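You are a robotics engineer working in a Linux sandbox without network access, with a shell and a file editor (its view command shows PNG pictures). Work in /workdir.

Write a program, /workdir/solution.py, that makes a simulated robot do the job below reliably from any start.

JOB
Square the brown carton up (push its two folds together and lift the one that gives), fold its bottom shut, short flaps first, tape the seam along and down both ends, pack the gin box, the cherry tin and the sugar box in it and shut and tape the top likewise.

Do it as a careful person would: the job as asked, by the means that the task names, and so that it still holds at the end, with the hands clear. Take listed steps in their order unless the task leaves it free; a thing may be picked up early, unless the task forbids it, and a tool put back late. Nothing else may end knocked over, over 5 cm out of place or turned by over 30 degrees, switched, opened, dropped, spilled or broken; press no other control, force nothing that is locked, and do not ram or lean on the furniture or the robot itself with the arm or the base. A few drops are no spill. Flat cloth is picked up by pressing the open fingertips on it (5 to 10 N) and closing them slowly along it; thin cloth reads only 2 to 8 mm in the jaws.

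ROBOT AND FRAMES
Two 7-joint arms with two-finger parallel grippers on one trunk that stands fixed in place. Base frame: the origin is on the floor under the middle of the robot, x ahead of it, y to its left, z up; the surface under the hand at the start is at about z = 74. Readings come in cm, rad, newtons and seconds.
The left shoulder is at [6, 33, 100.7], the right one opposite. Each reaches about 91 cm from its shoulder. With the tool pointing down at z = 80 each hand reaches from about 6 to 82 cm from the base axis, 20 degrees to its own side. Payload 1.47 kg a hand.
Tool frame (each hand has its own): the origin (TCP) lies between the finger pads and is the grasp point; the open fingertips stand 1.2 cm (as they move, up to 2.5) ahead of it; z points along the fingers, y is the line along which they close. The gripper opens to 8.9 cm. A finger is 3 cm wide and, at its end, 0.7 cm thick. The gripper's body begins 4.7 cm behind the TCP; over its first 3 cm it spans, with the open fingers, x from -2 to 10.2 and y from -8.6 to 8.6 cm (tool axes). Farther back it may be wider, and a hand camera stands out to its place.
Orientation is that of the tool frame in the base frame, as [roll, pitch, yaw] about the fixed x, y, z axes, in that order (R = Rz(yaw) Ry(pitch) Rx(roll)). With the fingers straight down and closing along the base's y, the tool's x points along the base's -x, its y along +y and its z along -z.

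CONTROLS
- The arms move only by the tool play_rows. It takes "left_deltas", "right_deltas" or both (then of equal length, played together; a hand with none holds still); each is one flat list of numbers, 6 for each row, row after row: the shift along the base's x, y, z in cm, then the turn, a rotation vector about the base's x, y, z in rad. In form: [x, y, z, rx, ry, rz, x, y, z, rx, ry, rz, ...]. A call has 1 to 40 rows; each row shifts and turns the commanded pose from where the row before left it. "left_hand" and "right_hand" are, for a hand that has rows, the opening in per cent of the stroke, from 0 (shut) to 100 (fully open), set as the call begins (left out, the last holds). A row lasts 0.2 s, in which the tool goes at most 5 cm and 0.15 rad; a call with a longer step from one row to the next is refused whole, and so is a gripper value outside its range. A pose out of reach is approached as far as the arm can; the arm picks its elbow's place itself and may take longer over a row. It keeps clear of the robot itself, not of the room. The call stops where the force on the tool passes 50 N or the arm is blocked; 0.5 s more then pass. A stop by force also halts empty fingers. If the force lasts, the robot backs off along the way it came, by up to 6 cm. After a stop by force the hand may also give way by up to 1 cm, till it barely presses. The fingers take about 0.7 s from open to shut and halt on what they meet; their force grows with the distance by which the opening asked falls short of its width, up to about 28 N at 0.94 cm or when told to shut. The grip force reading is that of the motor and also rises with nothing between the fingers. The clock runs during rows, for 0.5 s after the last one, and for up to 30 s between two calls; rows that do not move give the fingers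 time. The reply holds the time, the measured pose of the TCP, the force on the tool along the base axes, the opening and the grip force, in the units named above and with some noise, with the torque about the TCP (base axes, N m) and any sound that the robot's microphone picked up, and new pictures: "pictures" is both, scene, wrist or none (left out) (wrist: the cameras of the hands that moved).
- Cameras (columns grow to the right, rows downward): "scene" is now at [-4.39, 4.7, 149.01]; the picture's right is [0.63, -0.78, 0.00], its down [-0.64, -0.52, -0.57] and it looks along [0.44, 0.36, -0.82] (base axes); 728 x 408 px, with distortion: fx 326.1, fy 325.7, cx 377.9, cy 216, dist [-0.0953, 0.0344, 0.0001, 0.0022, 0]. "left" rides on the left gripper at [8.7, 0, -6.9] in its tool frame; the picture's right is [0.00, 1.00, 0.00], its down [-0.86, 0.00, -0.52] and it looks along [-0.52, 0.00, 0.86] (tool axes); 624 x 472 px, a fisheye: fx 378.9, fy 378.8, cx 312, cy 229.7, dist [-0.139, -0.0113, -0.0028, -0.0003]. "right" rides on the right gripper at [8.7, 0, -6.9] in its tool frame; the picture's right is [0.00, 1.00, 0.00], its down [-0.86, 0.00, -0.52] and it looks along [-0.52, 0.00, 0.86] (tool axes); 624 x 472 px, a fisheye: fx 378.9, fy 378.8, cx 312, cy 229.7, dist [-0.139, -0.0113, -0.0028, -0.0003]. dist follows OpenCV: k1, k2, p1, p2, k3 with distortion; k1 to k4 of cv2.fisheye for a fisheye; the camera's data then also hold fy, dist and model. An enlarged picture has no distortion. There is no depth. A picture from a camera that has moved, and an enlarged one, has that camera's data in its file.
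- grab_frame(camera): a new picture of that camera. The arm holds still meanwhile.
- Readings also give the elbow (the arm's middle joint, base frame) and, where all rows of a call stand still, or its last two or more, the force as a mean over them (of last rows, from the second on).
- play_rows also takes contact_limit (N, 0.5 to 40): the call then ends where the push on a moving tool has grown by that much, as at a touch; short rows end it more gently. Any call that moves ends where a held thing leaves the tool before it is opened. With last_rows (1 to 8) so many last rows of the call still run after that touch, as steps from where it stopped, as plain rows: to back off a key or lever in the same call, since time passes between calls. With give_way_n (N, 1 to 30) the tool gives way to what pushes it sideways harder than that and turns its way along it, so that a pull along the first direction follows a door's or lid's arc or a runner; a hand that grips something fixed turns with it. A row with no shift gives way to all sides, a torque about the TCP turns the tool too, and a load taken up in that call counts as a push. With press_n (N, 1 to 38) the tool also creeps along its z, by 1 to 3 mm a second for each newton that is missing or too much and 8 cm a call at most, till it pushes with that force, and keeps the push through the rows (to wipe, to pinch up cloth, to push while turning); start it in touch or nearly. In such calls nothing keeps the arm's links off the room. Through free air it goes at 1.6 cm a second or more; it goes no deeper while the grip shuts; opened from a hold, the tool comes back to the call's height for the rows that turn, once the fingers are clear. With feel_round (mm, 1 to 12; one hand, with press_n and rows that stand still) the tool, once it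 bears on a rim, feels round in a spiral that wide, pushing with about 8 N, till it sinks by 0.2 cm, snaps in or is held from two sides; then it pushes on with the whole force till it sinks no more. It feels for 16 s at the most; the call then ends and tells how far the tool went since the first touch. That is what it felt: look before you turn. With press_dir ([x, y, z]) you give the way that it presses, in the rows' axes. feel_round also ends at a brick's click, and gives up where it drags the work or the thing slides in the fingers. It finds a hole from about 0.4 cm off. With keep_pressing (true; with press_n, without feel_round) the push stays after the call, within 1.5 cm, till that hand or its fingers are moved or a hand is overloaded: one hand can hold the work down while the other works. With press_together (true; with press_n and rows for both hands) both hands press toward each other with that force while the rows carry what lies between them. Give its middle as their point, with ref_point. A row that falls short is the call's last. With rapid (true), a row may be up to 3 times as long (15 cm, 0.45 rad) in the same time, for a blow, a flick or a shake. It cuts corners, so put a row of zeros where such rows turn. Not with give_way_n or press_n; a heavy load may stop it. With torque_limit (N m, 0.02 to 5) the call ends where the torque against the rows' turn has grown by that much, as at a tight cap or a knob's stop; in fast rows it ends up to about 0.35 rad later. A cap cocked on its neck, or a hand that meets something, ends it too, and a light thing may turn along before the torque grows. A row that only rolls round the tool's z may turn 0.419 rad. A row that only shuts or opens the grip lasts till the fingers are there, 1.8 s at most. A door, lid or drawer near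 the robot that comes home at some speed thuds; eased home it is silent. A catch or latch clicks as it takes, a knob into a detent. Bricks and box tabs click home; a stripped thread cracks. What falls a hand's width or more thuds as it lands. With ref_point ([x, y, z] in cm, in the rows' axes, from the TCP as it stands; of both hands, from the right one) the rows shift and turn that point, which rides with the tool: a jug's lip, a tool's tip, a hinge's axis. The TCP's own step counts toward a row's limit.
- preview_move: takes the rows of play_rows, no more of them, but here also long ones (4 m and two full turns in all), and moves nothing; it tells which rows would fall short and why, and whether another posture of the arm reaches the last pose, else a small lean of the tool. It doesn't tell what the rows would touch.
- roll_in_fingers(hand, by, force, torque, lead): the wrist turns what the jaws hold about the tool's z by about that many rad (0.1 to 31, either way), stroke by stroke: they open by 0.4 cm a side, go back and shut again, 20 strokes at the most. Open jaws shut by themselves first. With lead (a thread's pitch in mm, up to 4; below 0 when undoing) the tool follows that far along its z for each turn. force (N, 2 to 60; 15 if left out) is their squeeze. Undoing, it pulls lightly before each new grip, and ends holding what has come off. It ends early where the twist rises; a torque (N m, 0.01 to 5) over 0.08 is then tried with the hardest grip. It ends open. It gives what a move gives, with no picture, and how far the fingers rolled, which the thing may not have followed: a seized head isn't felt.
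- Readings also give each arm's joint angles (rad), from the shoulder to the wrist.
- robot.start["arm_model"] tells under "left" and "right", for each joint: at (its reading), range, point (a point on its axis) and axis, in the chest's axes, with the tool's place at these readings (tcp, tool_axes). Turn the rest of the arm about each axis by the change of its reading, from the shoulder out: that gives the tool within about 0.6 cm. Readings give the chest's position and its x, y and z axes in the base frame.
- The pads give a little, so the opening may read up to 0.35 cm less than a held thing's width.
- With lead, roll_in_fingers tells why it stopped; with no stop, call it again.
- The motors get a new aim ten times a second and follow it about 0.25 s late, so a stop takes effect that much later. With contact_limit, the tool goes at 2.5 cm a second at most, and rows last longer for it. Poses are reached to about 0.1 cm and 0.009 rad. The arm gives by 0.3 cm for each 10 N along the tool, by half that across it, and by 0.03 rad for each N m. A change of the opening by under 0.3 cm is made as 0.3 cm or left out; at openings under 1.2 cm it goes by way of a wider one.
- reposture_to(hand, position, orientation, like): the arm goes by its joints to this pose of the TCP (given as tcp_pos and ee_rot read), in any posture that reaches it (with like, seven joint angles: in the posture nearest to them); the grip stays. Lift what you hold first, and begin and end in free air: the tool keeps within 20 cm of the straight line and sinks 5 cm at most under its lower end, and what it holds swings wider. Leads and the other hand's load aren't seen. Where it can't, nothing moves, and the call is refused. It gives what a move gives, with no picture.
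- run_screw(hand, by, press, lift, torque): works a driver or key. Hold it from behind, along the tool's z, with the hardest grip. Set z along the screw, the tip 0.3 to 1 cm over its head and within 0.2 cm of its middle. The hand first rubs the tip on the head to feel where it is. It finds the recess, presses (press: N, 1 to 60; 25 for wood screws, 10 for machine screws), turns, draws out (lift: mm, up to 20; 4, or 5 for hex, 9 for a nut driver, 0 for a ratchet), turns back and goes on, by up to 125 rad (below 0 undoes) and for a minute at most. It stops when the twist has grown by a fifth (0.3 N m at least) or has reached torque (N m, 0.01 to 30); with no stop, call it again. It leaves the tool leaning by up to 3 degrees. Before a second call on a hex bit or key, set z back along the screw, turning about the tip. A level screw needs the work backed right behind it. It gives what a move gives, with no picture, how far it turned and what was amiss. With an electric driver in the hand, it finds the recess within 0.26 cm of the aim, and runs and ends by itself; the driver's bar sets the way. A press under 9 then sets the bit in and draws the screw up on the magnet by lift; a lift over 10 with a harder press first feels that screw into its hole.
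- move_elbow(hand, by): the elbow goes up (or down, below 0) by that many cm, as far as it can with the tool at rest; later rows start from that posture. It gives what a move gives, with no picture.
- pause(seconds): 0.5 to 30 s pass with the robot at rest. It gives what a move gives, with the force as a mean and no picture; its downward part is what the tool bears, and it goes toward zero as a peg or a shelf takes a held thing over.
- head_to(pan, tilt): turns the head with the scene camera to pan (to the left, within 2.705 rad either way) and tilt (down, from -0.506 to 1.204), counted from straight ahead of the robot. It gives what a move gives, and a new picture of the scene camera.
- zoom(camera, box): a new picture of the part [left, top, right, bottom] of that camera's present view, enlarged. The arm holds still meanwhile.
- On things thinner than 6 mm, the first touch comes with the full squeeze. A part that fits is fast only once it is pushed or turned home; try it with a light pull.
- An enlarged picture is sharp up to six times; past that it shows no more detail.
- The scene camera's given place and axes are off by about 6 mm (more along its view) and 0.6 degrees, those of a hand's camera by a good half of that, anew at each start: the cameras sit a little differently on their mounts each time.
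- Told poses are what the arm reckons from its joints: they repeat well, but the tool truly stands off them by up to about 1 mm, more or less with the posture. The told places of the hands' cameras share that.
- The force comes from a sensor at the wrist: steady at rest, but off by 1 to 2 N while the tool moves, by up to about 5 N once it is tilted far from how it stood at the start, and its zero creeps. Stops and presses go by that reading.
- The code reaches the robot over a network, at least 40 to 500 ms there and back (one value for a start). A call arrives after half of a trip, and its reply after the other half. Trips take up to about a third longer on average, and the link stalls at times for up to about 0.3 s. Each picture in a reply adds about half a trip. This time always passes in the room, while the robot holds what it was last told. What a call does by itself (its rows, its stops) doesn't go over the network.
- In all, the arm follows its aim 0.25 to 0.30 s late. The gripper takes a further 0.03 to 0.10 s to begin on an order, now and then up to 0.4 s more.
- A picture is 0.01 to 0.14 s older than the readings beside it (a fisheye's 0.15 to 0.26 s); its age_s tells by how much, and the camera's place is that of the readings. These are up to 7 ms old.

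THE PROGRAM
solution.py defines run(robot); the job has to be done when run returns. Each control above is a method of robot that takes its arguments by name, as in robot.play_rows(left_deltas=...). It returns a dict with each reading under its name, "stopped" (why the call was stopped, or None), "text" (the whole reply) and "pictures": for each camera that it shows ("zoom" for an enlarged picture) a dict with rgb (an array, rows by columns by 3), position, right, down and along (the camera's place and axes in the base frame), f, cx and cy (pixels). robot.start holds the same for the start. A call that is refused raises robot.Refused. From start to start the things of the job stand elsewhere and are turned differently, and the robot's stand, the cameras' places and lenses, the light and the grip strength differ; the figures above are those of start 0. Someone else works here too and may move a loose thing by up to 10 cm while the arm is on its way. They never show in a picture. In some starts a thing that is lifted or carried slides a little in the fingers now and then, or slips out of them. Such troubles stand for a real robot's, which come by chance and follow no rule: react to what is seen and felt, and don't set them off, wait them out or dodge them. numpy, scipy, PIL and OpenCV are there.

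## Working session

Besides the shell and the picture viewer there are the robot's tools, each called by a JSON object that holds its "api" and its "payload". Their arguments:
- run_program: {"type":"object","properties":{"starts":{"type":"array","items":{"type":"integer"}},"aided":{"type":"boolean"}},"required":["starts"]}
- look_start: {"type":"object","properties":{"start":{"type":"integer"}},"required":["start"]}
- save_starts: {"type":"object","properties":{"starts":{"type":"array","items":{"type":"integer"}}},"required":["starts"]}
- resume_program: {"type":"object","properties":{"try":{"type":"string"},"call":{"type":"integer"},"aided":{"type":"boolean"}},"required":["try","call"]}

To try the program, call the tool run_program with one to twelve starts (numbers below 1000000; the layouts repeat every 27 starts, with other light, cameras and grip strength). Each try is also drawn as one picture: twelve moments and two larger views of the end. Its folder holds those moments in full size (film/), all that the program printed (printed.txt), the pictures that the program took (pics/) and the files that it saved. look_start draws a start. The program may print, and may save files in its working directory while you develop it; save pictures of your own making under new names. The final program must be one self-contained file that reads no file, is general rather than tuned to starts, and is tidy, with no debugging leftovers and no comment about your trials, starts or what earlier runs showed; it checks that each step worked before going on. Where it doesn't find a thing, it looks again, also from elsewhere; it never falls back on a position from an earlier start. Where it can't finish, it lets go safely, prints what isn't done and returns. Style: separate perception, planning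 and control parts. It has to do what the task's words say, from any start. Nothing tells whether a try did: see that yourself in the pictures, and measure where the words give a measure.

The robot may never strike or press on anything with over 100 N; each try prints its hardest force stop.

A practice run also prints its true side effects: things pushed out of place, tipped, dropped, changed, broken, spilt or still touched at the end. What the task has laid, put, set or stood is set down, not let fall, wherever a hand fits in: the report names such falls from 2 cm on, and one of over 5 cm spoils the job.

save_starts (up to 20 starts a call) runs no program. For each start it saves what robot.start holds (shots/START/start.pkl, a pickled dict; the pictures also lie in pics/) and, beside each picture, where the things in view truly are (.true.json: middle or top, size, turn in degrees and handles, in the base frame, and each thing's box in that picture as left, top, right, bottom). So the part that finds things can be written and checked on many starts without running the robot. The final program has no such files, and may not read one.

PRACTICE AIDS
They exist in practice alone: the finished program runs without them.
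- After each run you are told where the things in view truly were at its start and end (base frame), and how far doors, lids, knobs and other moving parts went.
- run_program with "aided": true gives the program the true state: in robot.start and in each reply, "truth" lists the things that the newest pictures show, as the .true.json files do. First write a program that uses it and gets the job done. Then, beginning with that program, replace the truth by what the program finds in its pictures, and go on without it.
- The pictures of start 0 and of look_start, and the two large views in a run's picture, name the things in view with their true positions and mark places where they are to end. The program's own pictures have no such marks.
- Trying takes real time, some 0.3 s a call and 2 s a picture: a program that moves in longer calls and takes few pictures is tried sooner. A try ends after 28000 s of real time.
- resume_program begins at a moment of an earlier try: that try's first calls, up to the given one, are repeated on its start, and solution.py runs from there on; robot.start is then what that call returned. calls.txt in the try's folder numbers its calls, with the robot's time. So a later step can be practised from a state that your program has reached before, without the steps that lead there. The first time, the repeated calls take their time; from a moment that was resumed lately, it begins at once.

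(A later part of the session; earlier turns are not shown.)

{"api": "run_program", "payload": {"starts": [51,52,53,54,55,56,57,58,59,60,61,62], "aided": true}}

```text
start 51: the program ran to its end; ended at 781 s after 439 calls; force stops 0; side effects: none; picture: runs/070_start51/film.png
truly, at the start (base frame, cm): brown carton middle [49.2, 16.9, 74.2], turned -94.0 degrees; gin box middle [71.2, 32.1, 75.7], turned 87.0 degrees; brown carton inside top [44.8, 17.3, 82.3], turned -94.0 degrees; cherry tin middle [53.3, 45.3, 76.0], turned -72.0 degrees; sugar box middle [42.8, 37.3, 75.7], turned 25.0 degrees; brown carton back wall middle [48.1, 1.0, 75.1], turned to 178.0 degrees (shut 90.0, open 0.0); brown carton back bottom flap middle [39.0, 1.6, 75.1], turned to 0.0 degrees (shut 90.0, open 0.0); brown carton back top flap middle [57.2, 0.3, 75.1], turned to 0.0 degrees (shut 90.0, open 0.0); brown carton front bottom flap middle [40.1, 17.6, 74.2], turned to 0.0 degrees (shut 90.0, open 0.0); brown carton left wall middle [49.5, 20.9, 74.8], turned to 2.0 degrees (shut 90.0, open 0.0); brown carton front top flap middle [58.4, 16.3, 74.2], turned to 0.0 degrees (shut 90.0, open 0.0); brown carton left bottom flap middle [40.8, 21.6, 74.8], turned to 0.0 degrees (shut 90.0, open 0.0); brown carton left top flap middle [58.3, 20.3, 74.8], turned to 0.0 degrees (shut 90.0, open 0.0); red tape gun middle [58.4, -21.5, 76.9], turned -11.0 degrees
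truly, at the end (base frame, cm): brown carton middle [49.7, 13.9, 79.2], turned 2.0 degrees; gin box middle [49.2, 4.9, 76.4], turned -44.0 degrees; brown carton inside top [49.9, 5.7, 74.8], turned 2.0 degrees; cherry tin middle [42.5, 2.9, 76.7], turned 36.0 degrees; sugar box middle [56.6, 8.7, 76.5], turned -133.0 degrees
truly, parts that move: brown carton back wall turns from 90 (shut) to 0 (open) degrees: 178 at the start, 45 to 178 on the way, 91.1 at the end; brown carton back bottom flap turns from 90 (shut) to 0 (open) degrees: 0 at the start, 0 to 90.3 on the way, 90 at the end; brown carton back top flap turns from 90 (shut) to 0 (open) degrees: 0 at the start, -0.3 to 90.3 on the way, 90.2 at the end; brown carton front bottom flap turns from 90 (shut) to 0 (open) degrees: 0 at the start, 0 to 90.3 on the way, 90 at the end; brown carton left wall turns from 90 (shut) to 0 (open) degrees: 2 at the start, 2 to 135 on the way, 88.9 at the end; brown carton front top flap turns from 90 (shut) to 0 (open) degrees: 0 at the start, 0 to 90.3 on the way, 90.2 at the end; brown carton left bottom flap turns from 90 (shut) to 0 (open) degrees: 0 at the start, 0 to 149.4 on the way, 89.7 at the end; brown carton left top flap turns from 90 (shut) to 0 (open) degrees: 0 at the start, 0 to 124.5 on the way, 89.9 at the end
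TRUE MOVE 225 cherry tin [53.3 45.3 76. ] [59.  47.8 76. ] -72.0 0
Beginning a step anew: something is in the way of a hand.
SOUND 261 heard: thud
Beginning a step anew: a move did not get to its end: stopped in row 8 (left hand): the held thing left the tool; the commanded pose is now the measured one.
END after 20 park call 439 real 1451

start 52: the program ran to its end; ended at 533 s after 264 calls; force stops 0; side effects: lin caddy was pushed out of place; picture: runs/070_start52/film.png
truly, at the start (base frame, cm): gin box middle [84.1, 43.7, 75.7], turned 23.0 degrees; brown carton inside top [56.1, 14.4, 82.3], turned -91.0 degrees; cherry tin middle [72.0, 36.9, 76.0], turned -160.0 degrees; sugar box middle [61.1, 35.5, 75.7], turned -170.0 degrees; brown carton back bottom flap middle [51.1, -1.5, 75.1], turned to 0.0 degrees (shut 90.0, open 0.0); brown carton back wall middle [60.3, -1.6, 75.1], turned to 178.0 degrees (shut 90.0, open 0.0); brown carton front bottom flap middle [51.4, 14.5, 74.2], turned to 0.0 degrees (shut 90.0, open 0.0); brown carton left bottom flap middle [51.9, 18.5, 74.8], turned to 0.0 degrees (shut 90.0, open 0.0); brown carton left wall middle [60.6, 18.4, 74.8], turned to 2.0 degrees (shut 90.0, open 0.0); brown carton back top flap middle [69.4, -1.8, 75.1], turned to 0.0 degrees (shut 90.0, open 0.0); brown carton front top flap middle [69.7, 14.2, 74.2], turned to 0.0 degrees (shut 90.0, open 0.0); brown carton left top flap middle [69.4, 18.2, 74.8], turned to 0.0 degrees (shut 90.0, open 0.0)
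truly, at the end (base frame, cm): brown carton middle [56.3, -10.3, 87.1], turned -23.0 degrees; gin box middle [84.1, 43.7, 75.7], turned 23.0 degrees; brown carton inside top [59.5, -2.7, 91.6], turned -23.0 degrees; cherry tin middle [72.0, 36.9, 76.0], turned -160.0 degrees; sugar box middle [61.1, 35.5, 75.7], turned -170.0 degrees
truly, parts that move: brown carton back bottom flap turns from 90 (shut) to 0 (open) degrees: 0 at the start, 0 to 90.3 on the way, 90.1 at the end; brown carton back wall turns from 90 (shut) to 0 (open) degrees: 178 at the start, 45 to 178 on the way, 92.4 at the end; brown carton front bottom flap turns from 90 (shut) to 0 (open) degrees: 0 at the start, -0.2 to 90.4 on the way, 90.3 at the end; brown carton left bottom flap turns from 90 (shut) to 0 (open) degrees: 0 at the start, 0 to 151.7 on the way, 90.2 at the end; brown carton left wall turns from 90 (shut) to 0 (open) degrees: 2 at the start, 2 to 135 on the way, 87.6 at the end; brown carton back top flap turns from 90 (shut) to 0 (open) degrees: 0 at the start, -2.2 to 0.9 on the way, 0.3 at the end; brown carton front top flap turns from 90 (shut) to 0 (open) degrees: 0 at the start, 0 to 18.6 on the way, 7 at the end; brown carton left top flap turns from 90 (shut) to 0 (open) degrees: 0 at the start, 0 to 0.1 on the way, 0.1 at the end
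SOUND 178 heard: thud
Beginning a step anew: a move did not get to its end: stopped in row 5 (right hand): the held thing left the tool; the commanded pose is now the measured one.
Beginning a step anew: something is in the way of a hand.
Beginning a step anew: something is in the way of a hand.
TRUE MOVE 210 red tape gun [ 74.6 -30.   78.6] [ 74.8 -27.9  78.6] -2.0 90
TRUE MOVE 212 red tape gun [ 74.8 -27.9  78.6] [ 74.9 -26.   78.6] -4.0 90
Beginning a step anew: something is in the way of a hand.
TRUE MOVE 235 red tape gun [ 75.  -25.   78.6] [ 73.  -20.4  78.6] 0.0 89
TRUE MOVE 236 red tape gun [ 73.  -20.4  78.6] [ 73.3 -19.6  81.1] 2.0 128
TRUE MOVE 238 red tape gun [ 73.3 -19.6  81. ] [ 73.6 -15.3  78.6] 4.0 90
TRUE MOVE 244 red tape gun [ 73.6 -15.3  78.6] [ 73.7 -18.3  78.6] 0.0 90
SOUND short time_s: 494.5
left_tcp_pos: [22.87, 31.99, 116.0]
left_ee_rot: [3.138, 0.002, -0.265]
left_wrist_force: [0.0, -0.2, 0.0]
left_mean force: [0.1, 0.08, -0.1]
left_ft_torque: [0.02, -0.01, 0.
Beginning a step anew: a move has ended short.
SOUND short time_s: 499.8
left_tcp_pos: [22.97, 32.0, 115.97]
left_ee_rot: [3.138, 0.004, -0.265]
left_wrist_force: [0.1, 0.1, -0.3]
left_ft_torque: [-0.02, 0.0, 0.02]
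left_gripper_width: 1.99
left_gr
SOUND short time_s: 509.8
left_tcp_pos: [22.88, 32.01, 115.99]
left_ee_rot: [3.138, 0.002, -0.265]
left_wrist_force: [0.3, 0.0, -0.8]
left_mean force: [0.0, 0.06, -0.39]
left_ft_torque: [0.0, 0.03, 0.
Beginning a step anew: a move has ended short.
SOUND short time_s: 515.0
left_tcp_pos: [22.98, 31.99, 115.98]
left_ee_rot: [3.138, 0.004, -0.265]
left_wrist_force: [0.1, 0.0, -0.3]
left_ft_torque: [-0.01, 0.01, 0.02]
left_gripper_width: 1.99
left_
SOUND short time_s: 525.0
left_tcp_pos: [22.89, 32.01, 116.02]
left_ee_rot: [3.138, 0.002, -0.265]
left_wrist_force: [-0.1, -0.1, -0.2]
left_mean force: [-0.02, -0.13, -0.26]
left_ft_torque: [0.01, -0
FAILED in 7 return_gun
SOUND short time_s: 530.2
left_tcp_pos: [22.99, 32.01, 115.97]
left_ee_rot: [3.138, 0.004, -0.265]
left_wrist_force: [0.1, 0.1, -0.3]
left_ft_torque: [-0.02, 0.0, 0.02]
left_gripper_width: 1.99
left_g
END after 7 return_gun call 264 real 985

start 53: the program ran to its end; ended at 871 s after 463 calls; force stops 0; side effects: none; picture: runs/070_start53/film.png
truly, at the start (base frame, cm): gin box middle [71.9, 44.2, 75.7], turned 48.0 degrees; brown carton inside top [50.5, 20.4, 82.3], turned -101.0 degrees; cherry tin middle [60.6, 45.9, 76.0], turned 19.0 degrees; sugar box middle [43.3, 44.1, 75.7], turned -117.0 degrees; brown carton back bottom flap middle [42.9, 5.6, 75.1], turned to 0.0 degrees (shut 90.0, open 0.0); brown carton back wall middle [51.8, 3.9, 75.1], turned to 178.0 degrees (shut 90.0, open 0.0); brown carton right bottom flap middle [42.5, 1.6, 74.5], turned to -0.0 degrees (shut 90.0, open 0.0); brown carton back top flap middle [60.8, 2.1, 75.1], turned to 0.0 degrees (shut 90.0, open 0.0); brown carton front bottom flap middle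 [45.9, 21.3, 74.2], turned to 0.0 degrees (shut 90.0, open 0.0); brown carton left bottom flap middle [47.1, 25.2, 74.8], turned to 0.0 degrees (shut 90.0, open 0.0); brown carton left wall middle [55.7, 23.5, 74.8], turned to 2.0 degrees (shut 90.0, open 0.0); brown carton front top flap middle [63.9, 17.8, 74.2], turned to 0.0 degrees (shut 90.0, open 0.0); brown carton left top flap middle [64.3, 21.8, 74.8], turned to 0.0 degrees (shut 90.0, open 0.0); red tape gun middle [56.7, -21.8, 76.9], turned -2.0 degrees
truly, at the end (base frame, cm): brown carton middle [49.8, 13.6, 79.2], turned 2.0 degrees; gin box middle [49.3, 4.6, 76.4], turned -44.0 degrees; cherry tin middle [42.9, 2.7, 76.7], turned 127.0 degrees; sugar box middle [56.8, 8.3, 76.5], turned -133.0 degrees
truly, parts that move: brown carton back bottom flap turns from 90 (shut) to 0 (open) degrees: 0 at the start, 0 to 90.3 on the way, 90 at the end; brown carton back wall turns from 90 (shut) to 0 (open) degrees: 178 at the start, 45 to 178 on the way, 91.1 at the end; brown carton right bottom flap turns from 90 (shut) to 0 (open) degrees: -0 at the start, -0 to 149.8 on the way, 89.7 at the end; brown carton back top flap turns from 90 (shut) to 0 (open) degrees: 0 at the start, -0.3 to 90.3 on the way, 90.2 at the end; brown carton front bottom flap turns from 90 (shut) to 0 (open) degrees: 0 at the start, 0 to 90.3 on the way, 90 at the end; brown carton left bottom flap turns from 90 (shut) to 0 (open) degrees: 0 at the start, 0 to 151.6 on the way, 89.7 at the end; brown carton left wall turns from 90 (shut) to 0 (open) degrees: 2 at the start, 2 to 135 on the way, 88.9 at the end; brown carton front top flap turns from 90 (shut) to 0 (open) degrees: 0 at the start, -0.1 to 90.3 on the way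, 90.2 at the end
END after 20 park call 463 real 1495

start 54: the program ran to its end; ended at 985 s after 452 calls; force stops 0; side effects: none; picture: runs/070_start54/film.png
truly, at the start (base frame, cm): brown carton middle [39.6, 23.5, 74.2], turned -70.0 degrees; gin box middle [53.5, 53.3, 75.7], turned -89.0 degrees; brown carton inside top [35.4, 21.9, 82.3], turned -70.0 degrees; cherry tin middle [39.7, 45.9, 76.0], turned -33.0 degrees; sugar box middle [62.4, 52.1, 75.7], turned -66.0 degrees; brown carton back wall middle [45.1, 8.5, 75.1], turned to 178.0 degrees (shut 90.0, open 0.0); brown carton back bottom flap middle [36.5, 5.3, 75.1], turned to 0.0 degrees (shut 90.0, open 0.0); brown carton back top flap middle [53.7, 11.6, 75.1], turned to 0.0 degrees (shut 90.0, open 0.0); red tape gun middle [53.2, -12.4, 76.9], turned -11.0 degrees; brown carton front bottom flap middle [31.0, 20.3, 74.2], turned to 0.0 degrees (shut 90.0, open 0.0); brown carton front top flap middle [48.1, 26.6, 74.2], turned to 0.0 degrees (shut 90.0, open 0.0); brown carton left wall middle [38.2, 27.2, 74.8], turned to 2.0 degrees (shut 90.0, open 0.0); brown carton left bottom flap middle [30.0, 24.2, 74.8], turned to 0.0 degrees (shut 90.0, open 0.0); brown carton left top flap middle [46.4, 30.3, 74.8], turned to 0.0 degrees (shut 90.0, open 0.0)
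truly, at the end (base frame, cm): brown carton middle [49.6, 17.0, 79.2], turned 2.0 degrees; gin box middle [50.6, 9.8, 76.4], turned -45.0 degrees; cherry tin middle [57.7, 11.7, 76.7], turned -105.0 degrees; sugar box middle [43.4, 5.8, 76.5], turned 46.0 degrees; brown carton left top flap middle [41.8, 8.6, 83.9], turned to 90.0 degrees (shut 90.0, open 0.0)
truly, parts that move: brown carton back wall turns from 90 (shut) to 0 (open) degrees: 178 at the start, 45 to 178 on the way, 91.2 at the end; brown carton back bottom flap turns from 90 (shut) to 0 (open) degrees: 0 at the start, 0 to 90.3 on the way, 90 at the end; brown carton back top flap turns from 90 (shut) to 0 (open) degrees: 0 at the start, 0 to 90.3 on the way, 90.1 at the end; brown carton front bottom flap turns from 90 (shut) to 0 (open) degrees: 0 at the start, -0.2 to 90.3 on the way, 90 at the end; brown carton front top flap turns from 90 (shut) to 0 (open) degrees: 0 at the start, 0 to 90.3 on the way, 90.2 at the end; brown carton left wall turns from 90 (shut) to 0 (open) degrees: 2 at the start, 2 to 135 on the way, 88.8 at the end; brown carton left bottom flap turns from 90 (shut) to 0 (open) degrees: 0 at the start, 0 to 151.1 on the way, 89.7 at the end; brown carton left top flap turns from 90 (shut) to 0 (open) degrees: 0 at the start, 0 to 124 on the way, 90 at the end
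END after 20 park call 452 real 1601

start 55: the program ran to its end; ended at 831 s after 444 calls; force stops 0; side effects: none; picture: runs/070_start55/film.png
truly, at the start (base frame, cm): brown carton middle [57.7, 11.3, 74.2], turned -90.0 degrees; gin box middle [70.4, 43.5, 75.7], turned -52.0 degrees; brown carton inside top [53.3, 11.3, 82.3], turned -90.0 degrees; cherry tin middle [77.1, 29.8, 76.0], turned -77.0 degrees; sugar box middle [48.4, 37.8, 75.7], turned -109.0 degrees; brown carton back bottom flap middle [48.6, -4.7, 75.1], turned to 0.0 degrees (shut 90.0, open 0.0); brown carton back wall middle [57.8, -4.7, 75.1], turned to 178.0 degrees (shut 90.0, open 0.0); brown carton front bottom flap middle [48.6, 11.3, 74.2], turned to 0.0 degrees (shut 90.0, open 0.0); brown carton left bottom flap middle [49.0, 15.3, 74.8], turned to 0.0 degrees (shut 90.0, open 0.0); brown carton left wall middle [57.7, 15.3, 74.8], turned to 2.0 degrees (shut 90.0, open 0.0); brown carton back top flap middle [66.9, -4.7, 75.1], turned to 0.0 degrees (shut 90.0, open 0.0); brown carton front top flap middle [66.9, 11.3, 74.2], turned to 0.0 degrees (shut 90.0, open 0.0); brown carton left top flap middle [66.5, 15.3, 74.8], turned to 0.0 degrees (shut 90.0, open 0.0); red tape gun middle [61.9, -24.3, 76.9], turned 0.0 degrees
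truly, at the end (base frame, cm): brown carton middle [49.8, 14.0, 79.2], turned 2.0 degrees; gin box middle [49.4, 5.2, 76.4], turned 135.0 degrees; brown carton inside top [50.0, 5.8, 74.8], turned 2.0 degrees; cherry tin middle [42.9, 3.1, 76.7], turned 70.0 degrees; sugar box middle [56.7, 8.5, 76.5], turned -134.0 degrees
truly, parts that move: brown carton back bottom flap turns from 90 (shut) to 0 (open) degrees: 0 at the start, 0 to 90.3 on the way, 90 at the end; brown carton back wall turns from 90 (shut) to 0 (open) degrees: 178 at the start, 45 to 178 on the way, 91.1 at the end; brown carton front bottom flap turns from 90 (shut) to 0 (open) degrees: 0 at the start, 0 to 90.3 on the way, 90 at the end; brown carton left bottom flap turns from 90 (shut) to 0 (open) degrees: 0 at the start, 0 to 150.2 on the way, 89.7 at the end; brown carton left wall turns from 90 (shut) to 0 (open) degrees: 2 at the start, 2 to 135 on the way, 88.9 at the end; brown carton back top flap turns from 90 (shut) to 0 (open) degrees: 0 at the start, -0.2 to 90.3 on the way, 90.1 at the end; brown carton front top flap turns from 90 (shut) to 0 (open) degrees: 0 at the start, 0 to 90.3 on the way, 90.2 at the end; brown carton left top flap turns from 90 (shut) to 0 (open) degrees: 0 at the start, 0 to 124 on the way, 89.9 at the end
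END after 20 park call 444 real 1451

start 56: the program ran to its end; ended at 531 s after 252 calls; force stops 0; side effects: none; picture: runs/070_start56/film.png
truly, at the start (base frame, cm): brown carton middle [56.7, 10.6, 74.2], turned -97.0 degrees; gin box middle [69.2, 39.9, 75.7], turned 172.0 degrees; brown carton inside top [52.3, 11.2, 82.3], turned -97.0 degrees; cherry tin middle [54.4, 35.3, 76.0], turned 61.0 degrees; sugar box middle [44.2, 34.0, 75.7], turned -68.0 degrees; brown carton back bottom flap middle [45.6, -4.1, 75.1], turned to 0.0 degrees (shut 90.0, open 0.0); brown carton back wall middle [54.7, -5.2, 75.1], turned to 178.0 degrees (shut 90.0, open 0.0); brown carton right bottom flap middle [45.5, -8.1, 74.5], turned to -0.0 degrees (shut 90.0, open 0.0); brown carton front bottom flap middle [47.6, 11.8, 74.2], turned to 0.0 degrees (shut 90.0, open 0.0); brown carton left bottom flap middle [48.5, 15.7, 74.8], turned to 0.0 degrees (shut 90.0, open 0.0); brown carton back top flap middle [63.7, -6.4, 75.1], turned to 0.0 degrees (shut 90.0, open 0.0); brown carton left wall middle [57.2, 14.6, 74.8], turned to 2.0 degrees (shut 90.0, open 0.0); brown carton front top flap middle [65.7, 9.5, 74.2], turned to 0.0 degrees (shut 90.0, open 0.0); brown carton left top flap middle [65.9, 13.5, 74.8], turned to 0.0 degrees (shut 90.0, open 0.0); red tape gun middle [61.3, -26.1, 76.9], turned 5.0 degrees
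truly, at the end (base frame, cm): brown carton middle [49.8, -2.5, 87.1], turned 1.0 degrees; gin box middle [69.2, 39.9, 75.7], turned 172.0 degrees; brown carton inside top [49.6, 5.6, 91.6], turned 1.0 degrees; cherry tin middle [54.4, 35.3, 76.0], turned 61.0 degrees; sugar box middle [44.2, 34.0, 75.7], turned -68.0 degrees; brown carton back bottom flap middle [50.1, 10.8, 94.9], turned to 47.8 degrees (shut 90.0, open 0.0); brown carton left bottom flap middle [41.8, 5.4, 91.8], turned to 89.8 degrees (shut 90.0, open 0.0); brown carton left wall middle [37.7, 5.5, 87.1], turned to 88.0 degrees (shut 90.0, open 0.0); brown carton back wall middle [50.0, 13.8, 87.1], turned to 92.0 degrees (shut 90.0, open 0.0)
truly, parts that move: brown carton back bottom flap turns from 90 (shut) to 0 (open) degrees: 0 at the start, 0 to 89.3 on the way, 47.8 at the end; brown carton back wall turns from 90 (shut) to 0 (open) degrees: 178 at the start, 45 to 178 on the way, 92 at the end; brown carton right bottom flap turns from 90 (shut) to 0 (open) degrees: -0 at the start, -0 to 151.8 on the way, 89.9 at the end; brown carton front bottom flap turns from 90 (shut) to 0 (open) degrees: 0 at the start, -0.1 to 89.7 on the way, 47.9 at the end; brown carton left bottom flap turns from 90 (shut) to 0 (open) degrees: 0 at the start, 0 to 151.6 on the way, 89.8 at the end; brown carton back top flap turns from 90 (shut) to 0 (open) degrees: 0 at the start, 0 to 0.9 on the way, 0.8 at the end; brown carton left wall turns from 90 (shut) to 0 (open) degrees: 2 at the start, 2 to 135 on the way, 88 at the end; brown carton front top flap turns from 90 (shut) to 0 (open) degrees: 0 at the start, 0 to 0.6 on the way, 0.2 at the end
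Beginning a step anew: something is in the way of a hand.
Beginning a step anew: something is in the way of a hand.
TRUE MOVE 137 red tape gun [ 61.1 -25.1  76.9] [ 60.5 -21.2  77.1] 10.0 1
Beginning a step anew: something is in the way of a hand.
Beginning a step anew: something is in the way of a hand.
Beginning a step anew: something is in the way of a hand.
Beginning a step anew: something is in the way of a hand.
FAILED in 6 tape
END after 6 tape call 252 real 848

start 57: the program ran to its end; ended at 786 s after 426 calls; force stops 0; side effects: none; picture: runs/070_start57/film.png
truly, at the start (base frame, cm): brown carton middle [49.2, 23.5, 74.2], turned -85.0 degrees; gin box middle [68.7, 42.1, 75.7], turned -120.0 degrees; brown carton inside top [44.7, 23.1, 82.3], turned -85.0 degrees; cherry tin middle [44.6, 50.3, 76.0], turned 150.0 degrees; sugar box middle [52.0, 41.1, 75.7], turned -178.0 degrees; brown carton back bottom flap middle [41.4, 6.8, 75.1], turned to 0.0 degrees (shut 90.0, open 0.0); brown carton back wall middle [50.5, 7.6, 75.1], turned to 178.0 degrees (shut 90.0, open 0.0); brown carton back top flap middle [59.6, 8.3, 75.1], turned to 0.0 degrees (shut 90.0, open 0.0); brown carton front bottom flap middle [40.1, 22.7, 74.2], turned to 0.0 degrees (shut 90.0, open 0.0); brown carton left bottom flap middle [40.1, 26.8, 74.8], turned to 0.0 degrees (shut 90.0, open 0.0); brown carton left wall middle [48.9, 27.5, 74.8], turned to 2.0 degrees (shut 90.0, open 0.0); brown carton front top flap middle [58.3, 24.2, 74.2], turned to 0.0 degrees (shut 90.0, open 0.0); brown carton left top flap middle [57.6, 28.2, 74.8], turned to 0.0 degrees (shut 90.0, open 0.0)
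truly, at the end (base frame, cm): brown carton middle [50.1, 13.7, 79.2], turned 1.0 degrees; gin box middle [49.3, 4.8, 76.4], turned 136.0 degrees; brown carton inside top [50.3, 5.5, 74.8], turned 1.0 degrees; cherry tin middle [42.8, 2.8, 76.7], turned -102.0 degrees; sugar box middle [56.8, 8.5, 76.5], turned 48.0 degrees
truly, parts that move: brown carton back bottom flap turns from 90 (shut) to 0 (open) degrees: 0 at the start, 0 to 90.3 on the way, 90 at the end; brown carton back wall turns from 90 (shut) to 0 (open) degrees: 178 at the start, 45 to 178 on the way, 91.1 at the end; brown carton back top flap turns from 90 (shut) to 0 (open) degrees: 0 at the start, -0.1 to 90.3 on the way, 90.2 at the end; brown carton front bottom flap turns from 90 (shut) to 0 (open) degrees: 0 at the start, -0.1 to 90.3 on the way, 90 at the end; brown carton left bottom flap turns from 90 (shut) to 0 (open) degrees: 0 at the start, 0 to 153.5 on the way, 89.7 at the end; brown carton left wall turns from 90 (shut) to 0 (open) degrees: 2 at the start, 2 to 135 on the way, 88.9 at the end; brown carton front top flap turns from 90 (shut) to 0 (open) degrees: 0 at the start, 0 to 90.3 on the way, 90.2 at the end; brown carton left top flap turns from 90 (shut) to 0 (open) degrees: 0 at the start, 0 to 125 on the way, 89.9 at the end
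END after 20 park call 426 real 1390

start 58: the program ran to its end; ended at 835 s after 474 calls; force stops 0; side effects: none; picture: runs/070_start58/film.png
truly, at the start (base frame, cm): gin box middle [64.6, 34.8, 75.7], turned 17.0 degrees; brown carton inside top [56.7, 15.1, 82.3], turned -116.0 degrees; cherry tin middle [65.5, 46.1, 76.0], turned 95.0 degrees; sugar box middle [44.1, 42.2, 75.7], turned 45.0 degrees; brown carton back bottom flap middle [45.5, 2.7, 75.1], turned to 0.0 degrees (shut 90.0, open 0.0); brown carton right bottom flap middle [44.1, -1.1, 74.5], turned to -0.0 degrees (shut 90.0, open 0.0); brown carton back wall middle [53.7, -1.3, 75.1], turned to 178.0 degrees (shut 90.0, open 0.0); brown carton back top flap middle [61.9, -5.2, 75.1], turned to 0.0 degrees (shut 90.0, open 0.0); brown carton front bottom flap middle [52.5, 17.1, 74.2], turned to 0.0 degrees (shut 90.0, open 0.0); brown carton left bottom flap middle [54.6, 20.6, 74.8], turned to 0.0 degrees (shut 90.0, open 0.0); brown carton left wall middle [62.4, 16.7, 74.8], turned to 2.0 degrees (shut 90.0, open 0.0); brown carton front top flap middle [68.9, 9.2, 74.2], turned to 0.0 degrees (shut 90.0, open 0.0); red tape gun middle [62.7, -20.4, 76.9], turned 10.0 degrees; brown carton left top flap middle [70.3, 12.9, 74.8], turned to 0.0 degrees (shut 90.0, open 0.0)
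truly, at the end (base frame, cm): brown carton middle [49.5, 13.8, 79.2], turned 2.0 degrees; gin box middle [50.8, 5.1, 76.4], turned 51.0 degrees; brown carton inside top [49.7, 5.6, 74.8], turned 2.0 degrees; cherry tin middle [57.9, 3.7, 76.7], turned -50.0 degrees; sugar box middle [43.3, 7.9, 76.5], turned 137.0 degrees
truly, parts that move: brown carton back bottom flap turns from 90 (shut) to 0 (open) degrees: 0 at the start, 0 to 90.3 on the way, 90 at the end; brown carton right bottom flap turns from 90 (shut) to 0 (open) degrees: -0 at the start, -0 to 150.2 on the way, 89.7 at the end; brown carton back wall turns from 90 (shut) to 0 (open) degrees: 178 at the start, 45 to 178 on the way, 91 at the end; brown carton back top flap turns from 90 (shut) to 0 (open) degrees: 0 at the start, -0.4 to 90.3 on the way, 90.2 at the end; brown carton front bottom flap turns from 90 (shut) to 0 (open) degrees: 0 at the start, 0 to 90.3 on the way, 90 at the end; brown carton left bottom flap turns from 90 (shut) to 0 (open) degrees: 0 at the start, 0 to 149.6 on the way, 89.7 at the end; brown carton left wall turns from 90 (shut) to 0 (open) degrees: 2 at the start, 2 to 135 on the way, 89 at the end; brown carton front top flap turns from 90 (shut) to 0 (open) degrees: 0 at the start, -3 to 90.3 on the way, 90.3 at the end
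The gun has to swing [-0.68  0.13  1.04  1.98  2.53 -0.38 -2.5 ]
The posture was refused right [-0.68  0.13  1.04  1.98  2.53 -0.38 -2.5 ] [ 1.09 -0.58 -0.54  2.58  1.22  0.14  0.49]
Beginning a step anew: a move was refused: it found no way there; nothing moved.
END after 20 park call 474 real 1475

start 59: the program ran to its end; ended at 904 s after 461 calls; force stops 0; side effects: none; picture: runs/070_start59/film.png
truly, at the start (base frame, cm): brown carton middle [51.1, 7.3, 74.2], turned -78.0 degrees; gin box middle [66.4, 32.5, 75.7], turned 91.0 degrees; brown carton inside top [46.7, 6.4, 82.3], turned -78.0 degrees; cherry tin middle [50.6, 28.6, 76.0], turned 68.0 degrees; sugar box middle [50.4, 39.0, 75.7], turned -62.0 degrees; brown carton back bottom flap middle [45.5, -10.3, 75.1], turned to 0.0 degrees (shut 90.0, open 0.0); brown carton back wall middle [54.5, -8.3, 75.1], turned to 178.0 degrees (shut 90.0, open 0.0); brown carton front bottom flap middle [42.2, 5.4, 74.2], turned to 0.0 degrees (shut 90.0, open 0.0); brown carton left bottom flap middle [41.7, 9.4, 74.8], turned to 0.0 degrees (shut 90.0, open 0.0); brown carton left wall middle [50.2, 11.2, 74.8], turned to 2.0 degrees (shut 90.0, open 0.0); brown carton back top flap middle [63.4, -6.4, 75.1], turned to 0.0 degrees (shut 90.0, open 0.0); brown carton front top flap middle [60.0, 9.3, 74.2], turned to 0.0 degrees (shut 90.0, open 0.0); brown carton left top flap middle [58.8, 13.1, 74.8], turned to 0.0 degrees (shut 90.0, open 0.0); red tape gun middle [66.6, -25.7, 76.9], turned -17.0 degrees
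truly, at the end (base frame, cm): brown carton middle [49.5, 13.9, 79.2], turned 2.0 degrees; gin box middle [50.7, 5.0, 76.4], turned -129.0 degrees; brown carton inside top [49.7, 5.7, 74.8], turned 2.0 degrees; cherry tin middle [57.7, 3.7, 76.7], turned -77.0 degrees; sugar box middle [43.3, 8.0, 76.5], turned -44.0 degrees
truly, parts that move: brown carton back bottom flap turns from 90 (shut) to 0 (open) degrees: 0 at the start, 0 to 90.3 on the way, 90 at the end; brown carton back wall turns from 90 (shut) to 0 (open) degrees: 178 at the start, 45 to 178 on the way, 91.1 at the end; brown carton front bottom flap turns from 90 (shut) to 0 (open) degrees: 0 at the start, -0.1 to 90.3 on the way, 90 at the end; brown carton left bottom flap turns from 90 (shut) to 0 (open) degrees: 0 at the start, 0 to 153.3 on the way, 89.7 at the end; brown carton left wall turns from 90 (shut) to 0 (open) degrees: 2 at the start, 2 to 135 on the way, 88.9 at the end; brown carton back top flap turns from 90 (shut) to 0 (open) degrees: 0 at the start, -0.6 to 90.3 on the way, 90.1 at the end; brown carton front top flap turns from 90 (shut) to 0 (open) degrees: 0 at the start, 0 to 90.3 on the way, 90.2 at the end; brown carton left top flap turns from 90 (shut) to 0 (open) degrees: 0 at the start, 0 to 124.6 on the way, 89.9 at the end
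The posture was refused left [-1.57 -0.54  1.61  1.81  0.19  1.46 -1.26] [ 0.78  0.22 -0.16  1.62  0.02  1.69 -0.03]
END after 20 park call 461 real 1564

start 60: the program ran to its end; ended at 880 s after 478 calls; force stops 0; side effects: none; picture: runs/070_start60/film.png
truly, at the start (base frame, cm): brown carton middle [50.6, 10.9, 74.2], turned -59.0 degrees; gin box middle [60.0, 31.0, 75.7], turned -2.0 degrees; brown carton inside top [46.8, 8.6, 82.3], turned -59.0 degrees; cherry tin middle [59.0, 40.7, 76.0], turned 140.0 degrees; sugar box middle [47.4, 34.4, 75.7], turned 101.0 degrees; brown carton front bottom flap middle [42.7, 6.3, 74.2], turned to 0.0 degrees (shut 90.0, open 0.0); brown carton left bottom flap middle [41.0, 9.9, 74.8], turned to 0.0 degrees (shut 90.0, open 0.0); brown carton back bottom flap middle [50.9, -7.5, 75.1], turned to 0.0 degrees (shut 90.0, open 0.0); brown carton left wall middle [48.5, 14.4, 74.8], turned to 2.0 degrees (shut 90.0, open 0.0); brown carton back wall middle [58.8, -2.8, 75.1], turned to 178.0 degrees (shut 90.0, open 0.0); brown carton front top flap middle [58.4, 15.6, 74.2], turned to 0.0 degrees (shut 90.0, open 0.0); brown carton left top flap middle [56.0, 18.8, 74.8], turned to 0.0 degrees (shut 90.0, open 0.0); brown carton back top flap middle [66.6, 1.9, 75.1], turned to 0.0 degrees (shut 90.0, open 0.0); red tape gun middle [58.2, -27.5, 76.9], turned 11.0 degrees
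truly, at the end (base frame, cm): brown carton middle [49.7, 14.0, 79.2], turned 2.0 degrees; gin box middle [50.9, 5.0, 76.4], turned 51.0 degrees; brown carton inside top [49.9, 5.8, 74.8], turned 2.0 degrees; cherry tin middle [57.7, 3.8, 76.7], turned -5.0 degrees; sugar box middle [43.3, 7.9, 76.5], turned 136.0 degrees
truly, parts that move: brown carton front bottom flap turns from 90 (shut) to 0 (open) degrees: 0 at the start, -0.1 to 90.3 on the way, 90 at the end; brown carton left bottom flap turns from 90 (shut) to 0 (open) degrees: 0 at the start, 0 to 152 on the way, 89.7 at the end; brown carton back bottom flap turns from 90 (shut) to 0 (open) degrees: 0 at the start, 0 to 90.3 on the way, 90 at the end; brown carton left wall turns from 90 (shut) to 0 (open) degrees: 2 at the start, 2 to 135 on the way, 88.9 at the end; brown carton back wall turns from 90 (shut) to 0 (open) degrees: 178 at the start, 45 to 178 on the way, 91.1 at the end; brown carton front top flap turns from 90 (shut) to 0 (open) degrees: 0 at the start, 0 to 90.3 on the way, 90.2 at the end; brown carton left top flap turns from 90 (shut) to 0 (open) degrees: 0 at the start, -0.1 to 125.8 on the way, 90 at the end; brown carton back top flap turns from 90 (shut) to 0 (open) degrees: 0 at the start, -0.1 to 90.3 on the way, 90.1 at the end
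Beginning a step anew: the left arm has no room for its next move.
TRUE MOVE 253 gin box [60.  31.  75.7] [58.4 26.  75.7] -4.0 0
Beginning a step anew: something is in the way of a hand.
END after 20 park call 478 real 1580

start 61: the program ran to its end; ended at 1024 s after 524 calls; force stops 0; side effects: none; picture: runs/070_start61/film.png
truly, at the start (base frame, cm): brown carton middle [61.8, 11.0, 74.2], turned -90.0 degrees; gin box middle [80.5, 38.7, 75.7], turned 42.0 degrees; brown carton inside top [57.3, 11.0, 82.3], turned -90.0 degrees; cherry tin middle [67.5, 36.5, 76.0], turned 156.0 degrees; sugar box middle [49.1, 28.2, 75.7], turned 99.0 degrees; brown carton back bottom flap middle [52.7, -5.0, 75.1], turned to 0.0 degrees (shut 90.0, open 0.0); brown carton front bottom flap middle [52.7, 11.0, 74.2], turned to 0.0 degrees (shut 90.0, open 0.0); brown carton left bottom flap middle [53.1, 15.0, 74.8], turned to 0.0 degrees (shut 90.0, open 0.0); brown carton back wall middle [61.8, -5.0, 75.1], turned to 178.0 degrees (shut 90.0, open 0.0); brown carton left wall middle [61.8, 15.0, 74.8], turned to 2.0 degrees (shut 90.0, open 0.0); brown carton back top flap middle [70.9, -5.0, 75.1], turned to 0.0 degrees (shut 90.0, open 0.0)
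truly, at the end (base frame, cm): brown carton middle [54.0, 12.0, 79.2], turned -3.0 degrees; gin box middle [52.9, 3.2, 76.4], turned -50.0 degrees; brown carton inside top [53.6, 3.8, 74.8], turned -3.0 degrees; cherry tin middle [46.1, 1.7, 76.7], turned -101.0 degrees; sugar box middle [60.6, 6.0, 76.5], turned 41.0 degrees
truly, parts that move: brown carton back bottom flap turns from 90 (shut) to 0 (open) degrees: 0 at the start, 0 to 90.3 on the way, 90 at the end; brown carton front bottom flap turns from 90 (shut) to 0 (open) degrees: 0 at the start, -0.4 to 90.3 on the way, 90 at the end; brown carton left bottom flap turns from 90 (shut) to 0 (open) degrees: 0 at the start, 0 to 148.4 on the way, 89.7 at the end; brown carton back wall turns from 90 (shut) to 0 (open) degrees: 178 at the start, 45 to 178 on the way, 91 at the end; brown carton left wall turns from 90 (shut) to 0 (open) degrees: 2 at the start, 2 to 135 on the way, 89 at the end; brown carton back top flap turns from 90 (shut) to 0 (open) degrees: 0 at the start, -0.3 to 90.3 on the way, 90.1 at the end; brown carton left top flap turns from 90 (shut) to 0 (open) degrees: 0 at the start, 0 to 123.8 on the way, 89.9 at the end; brown carton front top flap turns from 90 (shut) to 0 (open) degrees: 0 at the start, -1.5 to 90.3 on the way, 90.2 at the end
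Beginning a step anew: a move did not get to its end: stopped in row 4 (left hand): the held thing left the tool; the commanded pose is now the measured one.
Beginning a step anew: the tape gun has slid in the fingers.
END after 20 park call 524 real 1754

start 62: the program ran to its end; ended at 772 s after 437 calls; force stops 0; side effects: none; picture: runs/070_start62/film.png
truly, at the start (base frame, cm): brown carton middle [60.0, 9.6, 74.2], turned -77.0 degrees; gin box middle [80.4, 40.0, 75.7], turned -167.0 degrees; brown carton inside top [55.7, 8.6, 82.3], turned -77.0 degrees; cherry tin middle [60.0, 41.6, 76.0], turned -78.0 degrees; sugar box middle [55.6, 29.9, 75.7], turned -20.0 degrees; brown carton back bottom flap middle [54.8, -8.1, 75.1], turned to 0.0 degrees (shut 90.0, open 0.0); brown carton front bottom flap middle [51.1, 7.5, 74.2], turned to 0.0 degrees (shut 90.0, open 0.0); brown carton back wall middle [63.7, -6.0, 75.1], turned to 178.0 degrees (shut 90.0, open 0.0); brown carton left bottom flap middle [50.6, 11.5, 74.8], turned to 0.0 degrees (shut 90.0, open 0.0); brown carton left wall middle [59.1, 13.5, 74.8], turned to 2.0 degrees (shut 90.0, open 0.0); brown carton back top flap middle [72.5, -3.9, 75.1], turned to 0.0 degrees (shut 90.0, open 0.0); red tape gun middle [67.2, -24.7, 76.9], turned -9.0 degrees; brown carton left top flap middle [67.6, 15.5, 74.8], turned to 0.0 degrees (shut 90.0, open 0.0); brown carton front top flap middle [68.9, 11.7, 74.2], turned to 0.0 degrees (shut 90.0, open 0.0)
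truly, at the end (base frame, cm): brown carton middle [61.3, 5.9, 79.2], turned -11.0 degrees; gin box middle [58.8, -2.7, 76.4], turned -58.0 degrees; brown carton inside top [59.8, -2.2, 74.8], turned -11.0 degrees; cherry tin middle [51.7, -3.2, 76.7], turned 15.0 degrees; sugar box middle [66.7, -0.9, 76.5], turned -147.0 degrees
truly, parts that move: brown carton back bottom flap turns from 90 (shut) to 0 (open) degrees: 0 at the start, 0 to 90.3 on the way, 90 at the end; brown carton front bottom flap turns from 90 (shut) to 0 (open) degrees: 0 at the start, -0.4 to 90.3 on the way, 90 at the end; brown carton back wall turns from 90 (shut) to 0 (open) degrees: 178 at the start, 45 to 178 on the way, 91 at the end; brown carton left bottom flap turns from 90 (shut) to 0 (open) degrees: 0 at the start, 0 to 150.2 on the way, 89.7 at the end; brown carton left wall turns from 90 (shut) to 0 (open) degrees: 2 at the start, 2 to 135 on the way, 89 at the end; brown carton back top flap turns from 90 (shut) to 0 (open) degrees: 0 at the start, -0.7 to 90.3 on the way, 90.1 at the end; brown carton left top flap turns from 90 (shut) to 0 (open) degrees: 0 at the start, 0 to 121.2 on the way, 89.9 at the end; brown carton front top flap turns from 90 (shut) to 0 (open) degrees: 0 at the start, 0 to 90.3 on the way, 90.2 at the end
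END after 20 park call 437 real 1389
```

```bash
cd /workdir; ls runs | tail -30; wc -l src/*.py
```

```text
067_start37
067_start38
068_start0
068_start10
068_start17
068_start19
069_start39
069_start40
069_start41
069_start42
069_start43
069_start44
069_start45
069_start46
069_start47
069_start48
069_start49
069_start50
070_start51
070_start52
070_start53
070_start54
070_start55
070_start56
070_start57
070_start58
070_start59
070_start60
070_start61
070_start62
   122 src/dbg.py
    28 src/final.py
    90 src/p0_base.py
   455 src/p1_see.py
   185 src/p2_arm.py
   513 src/p3_plan.py
   237 src/p4_control.py
   783 src/p5_job.py
    16 src/p6_run.py
  2429 total
```

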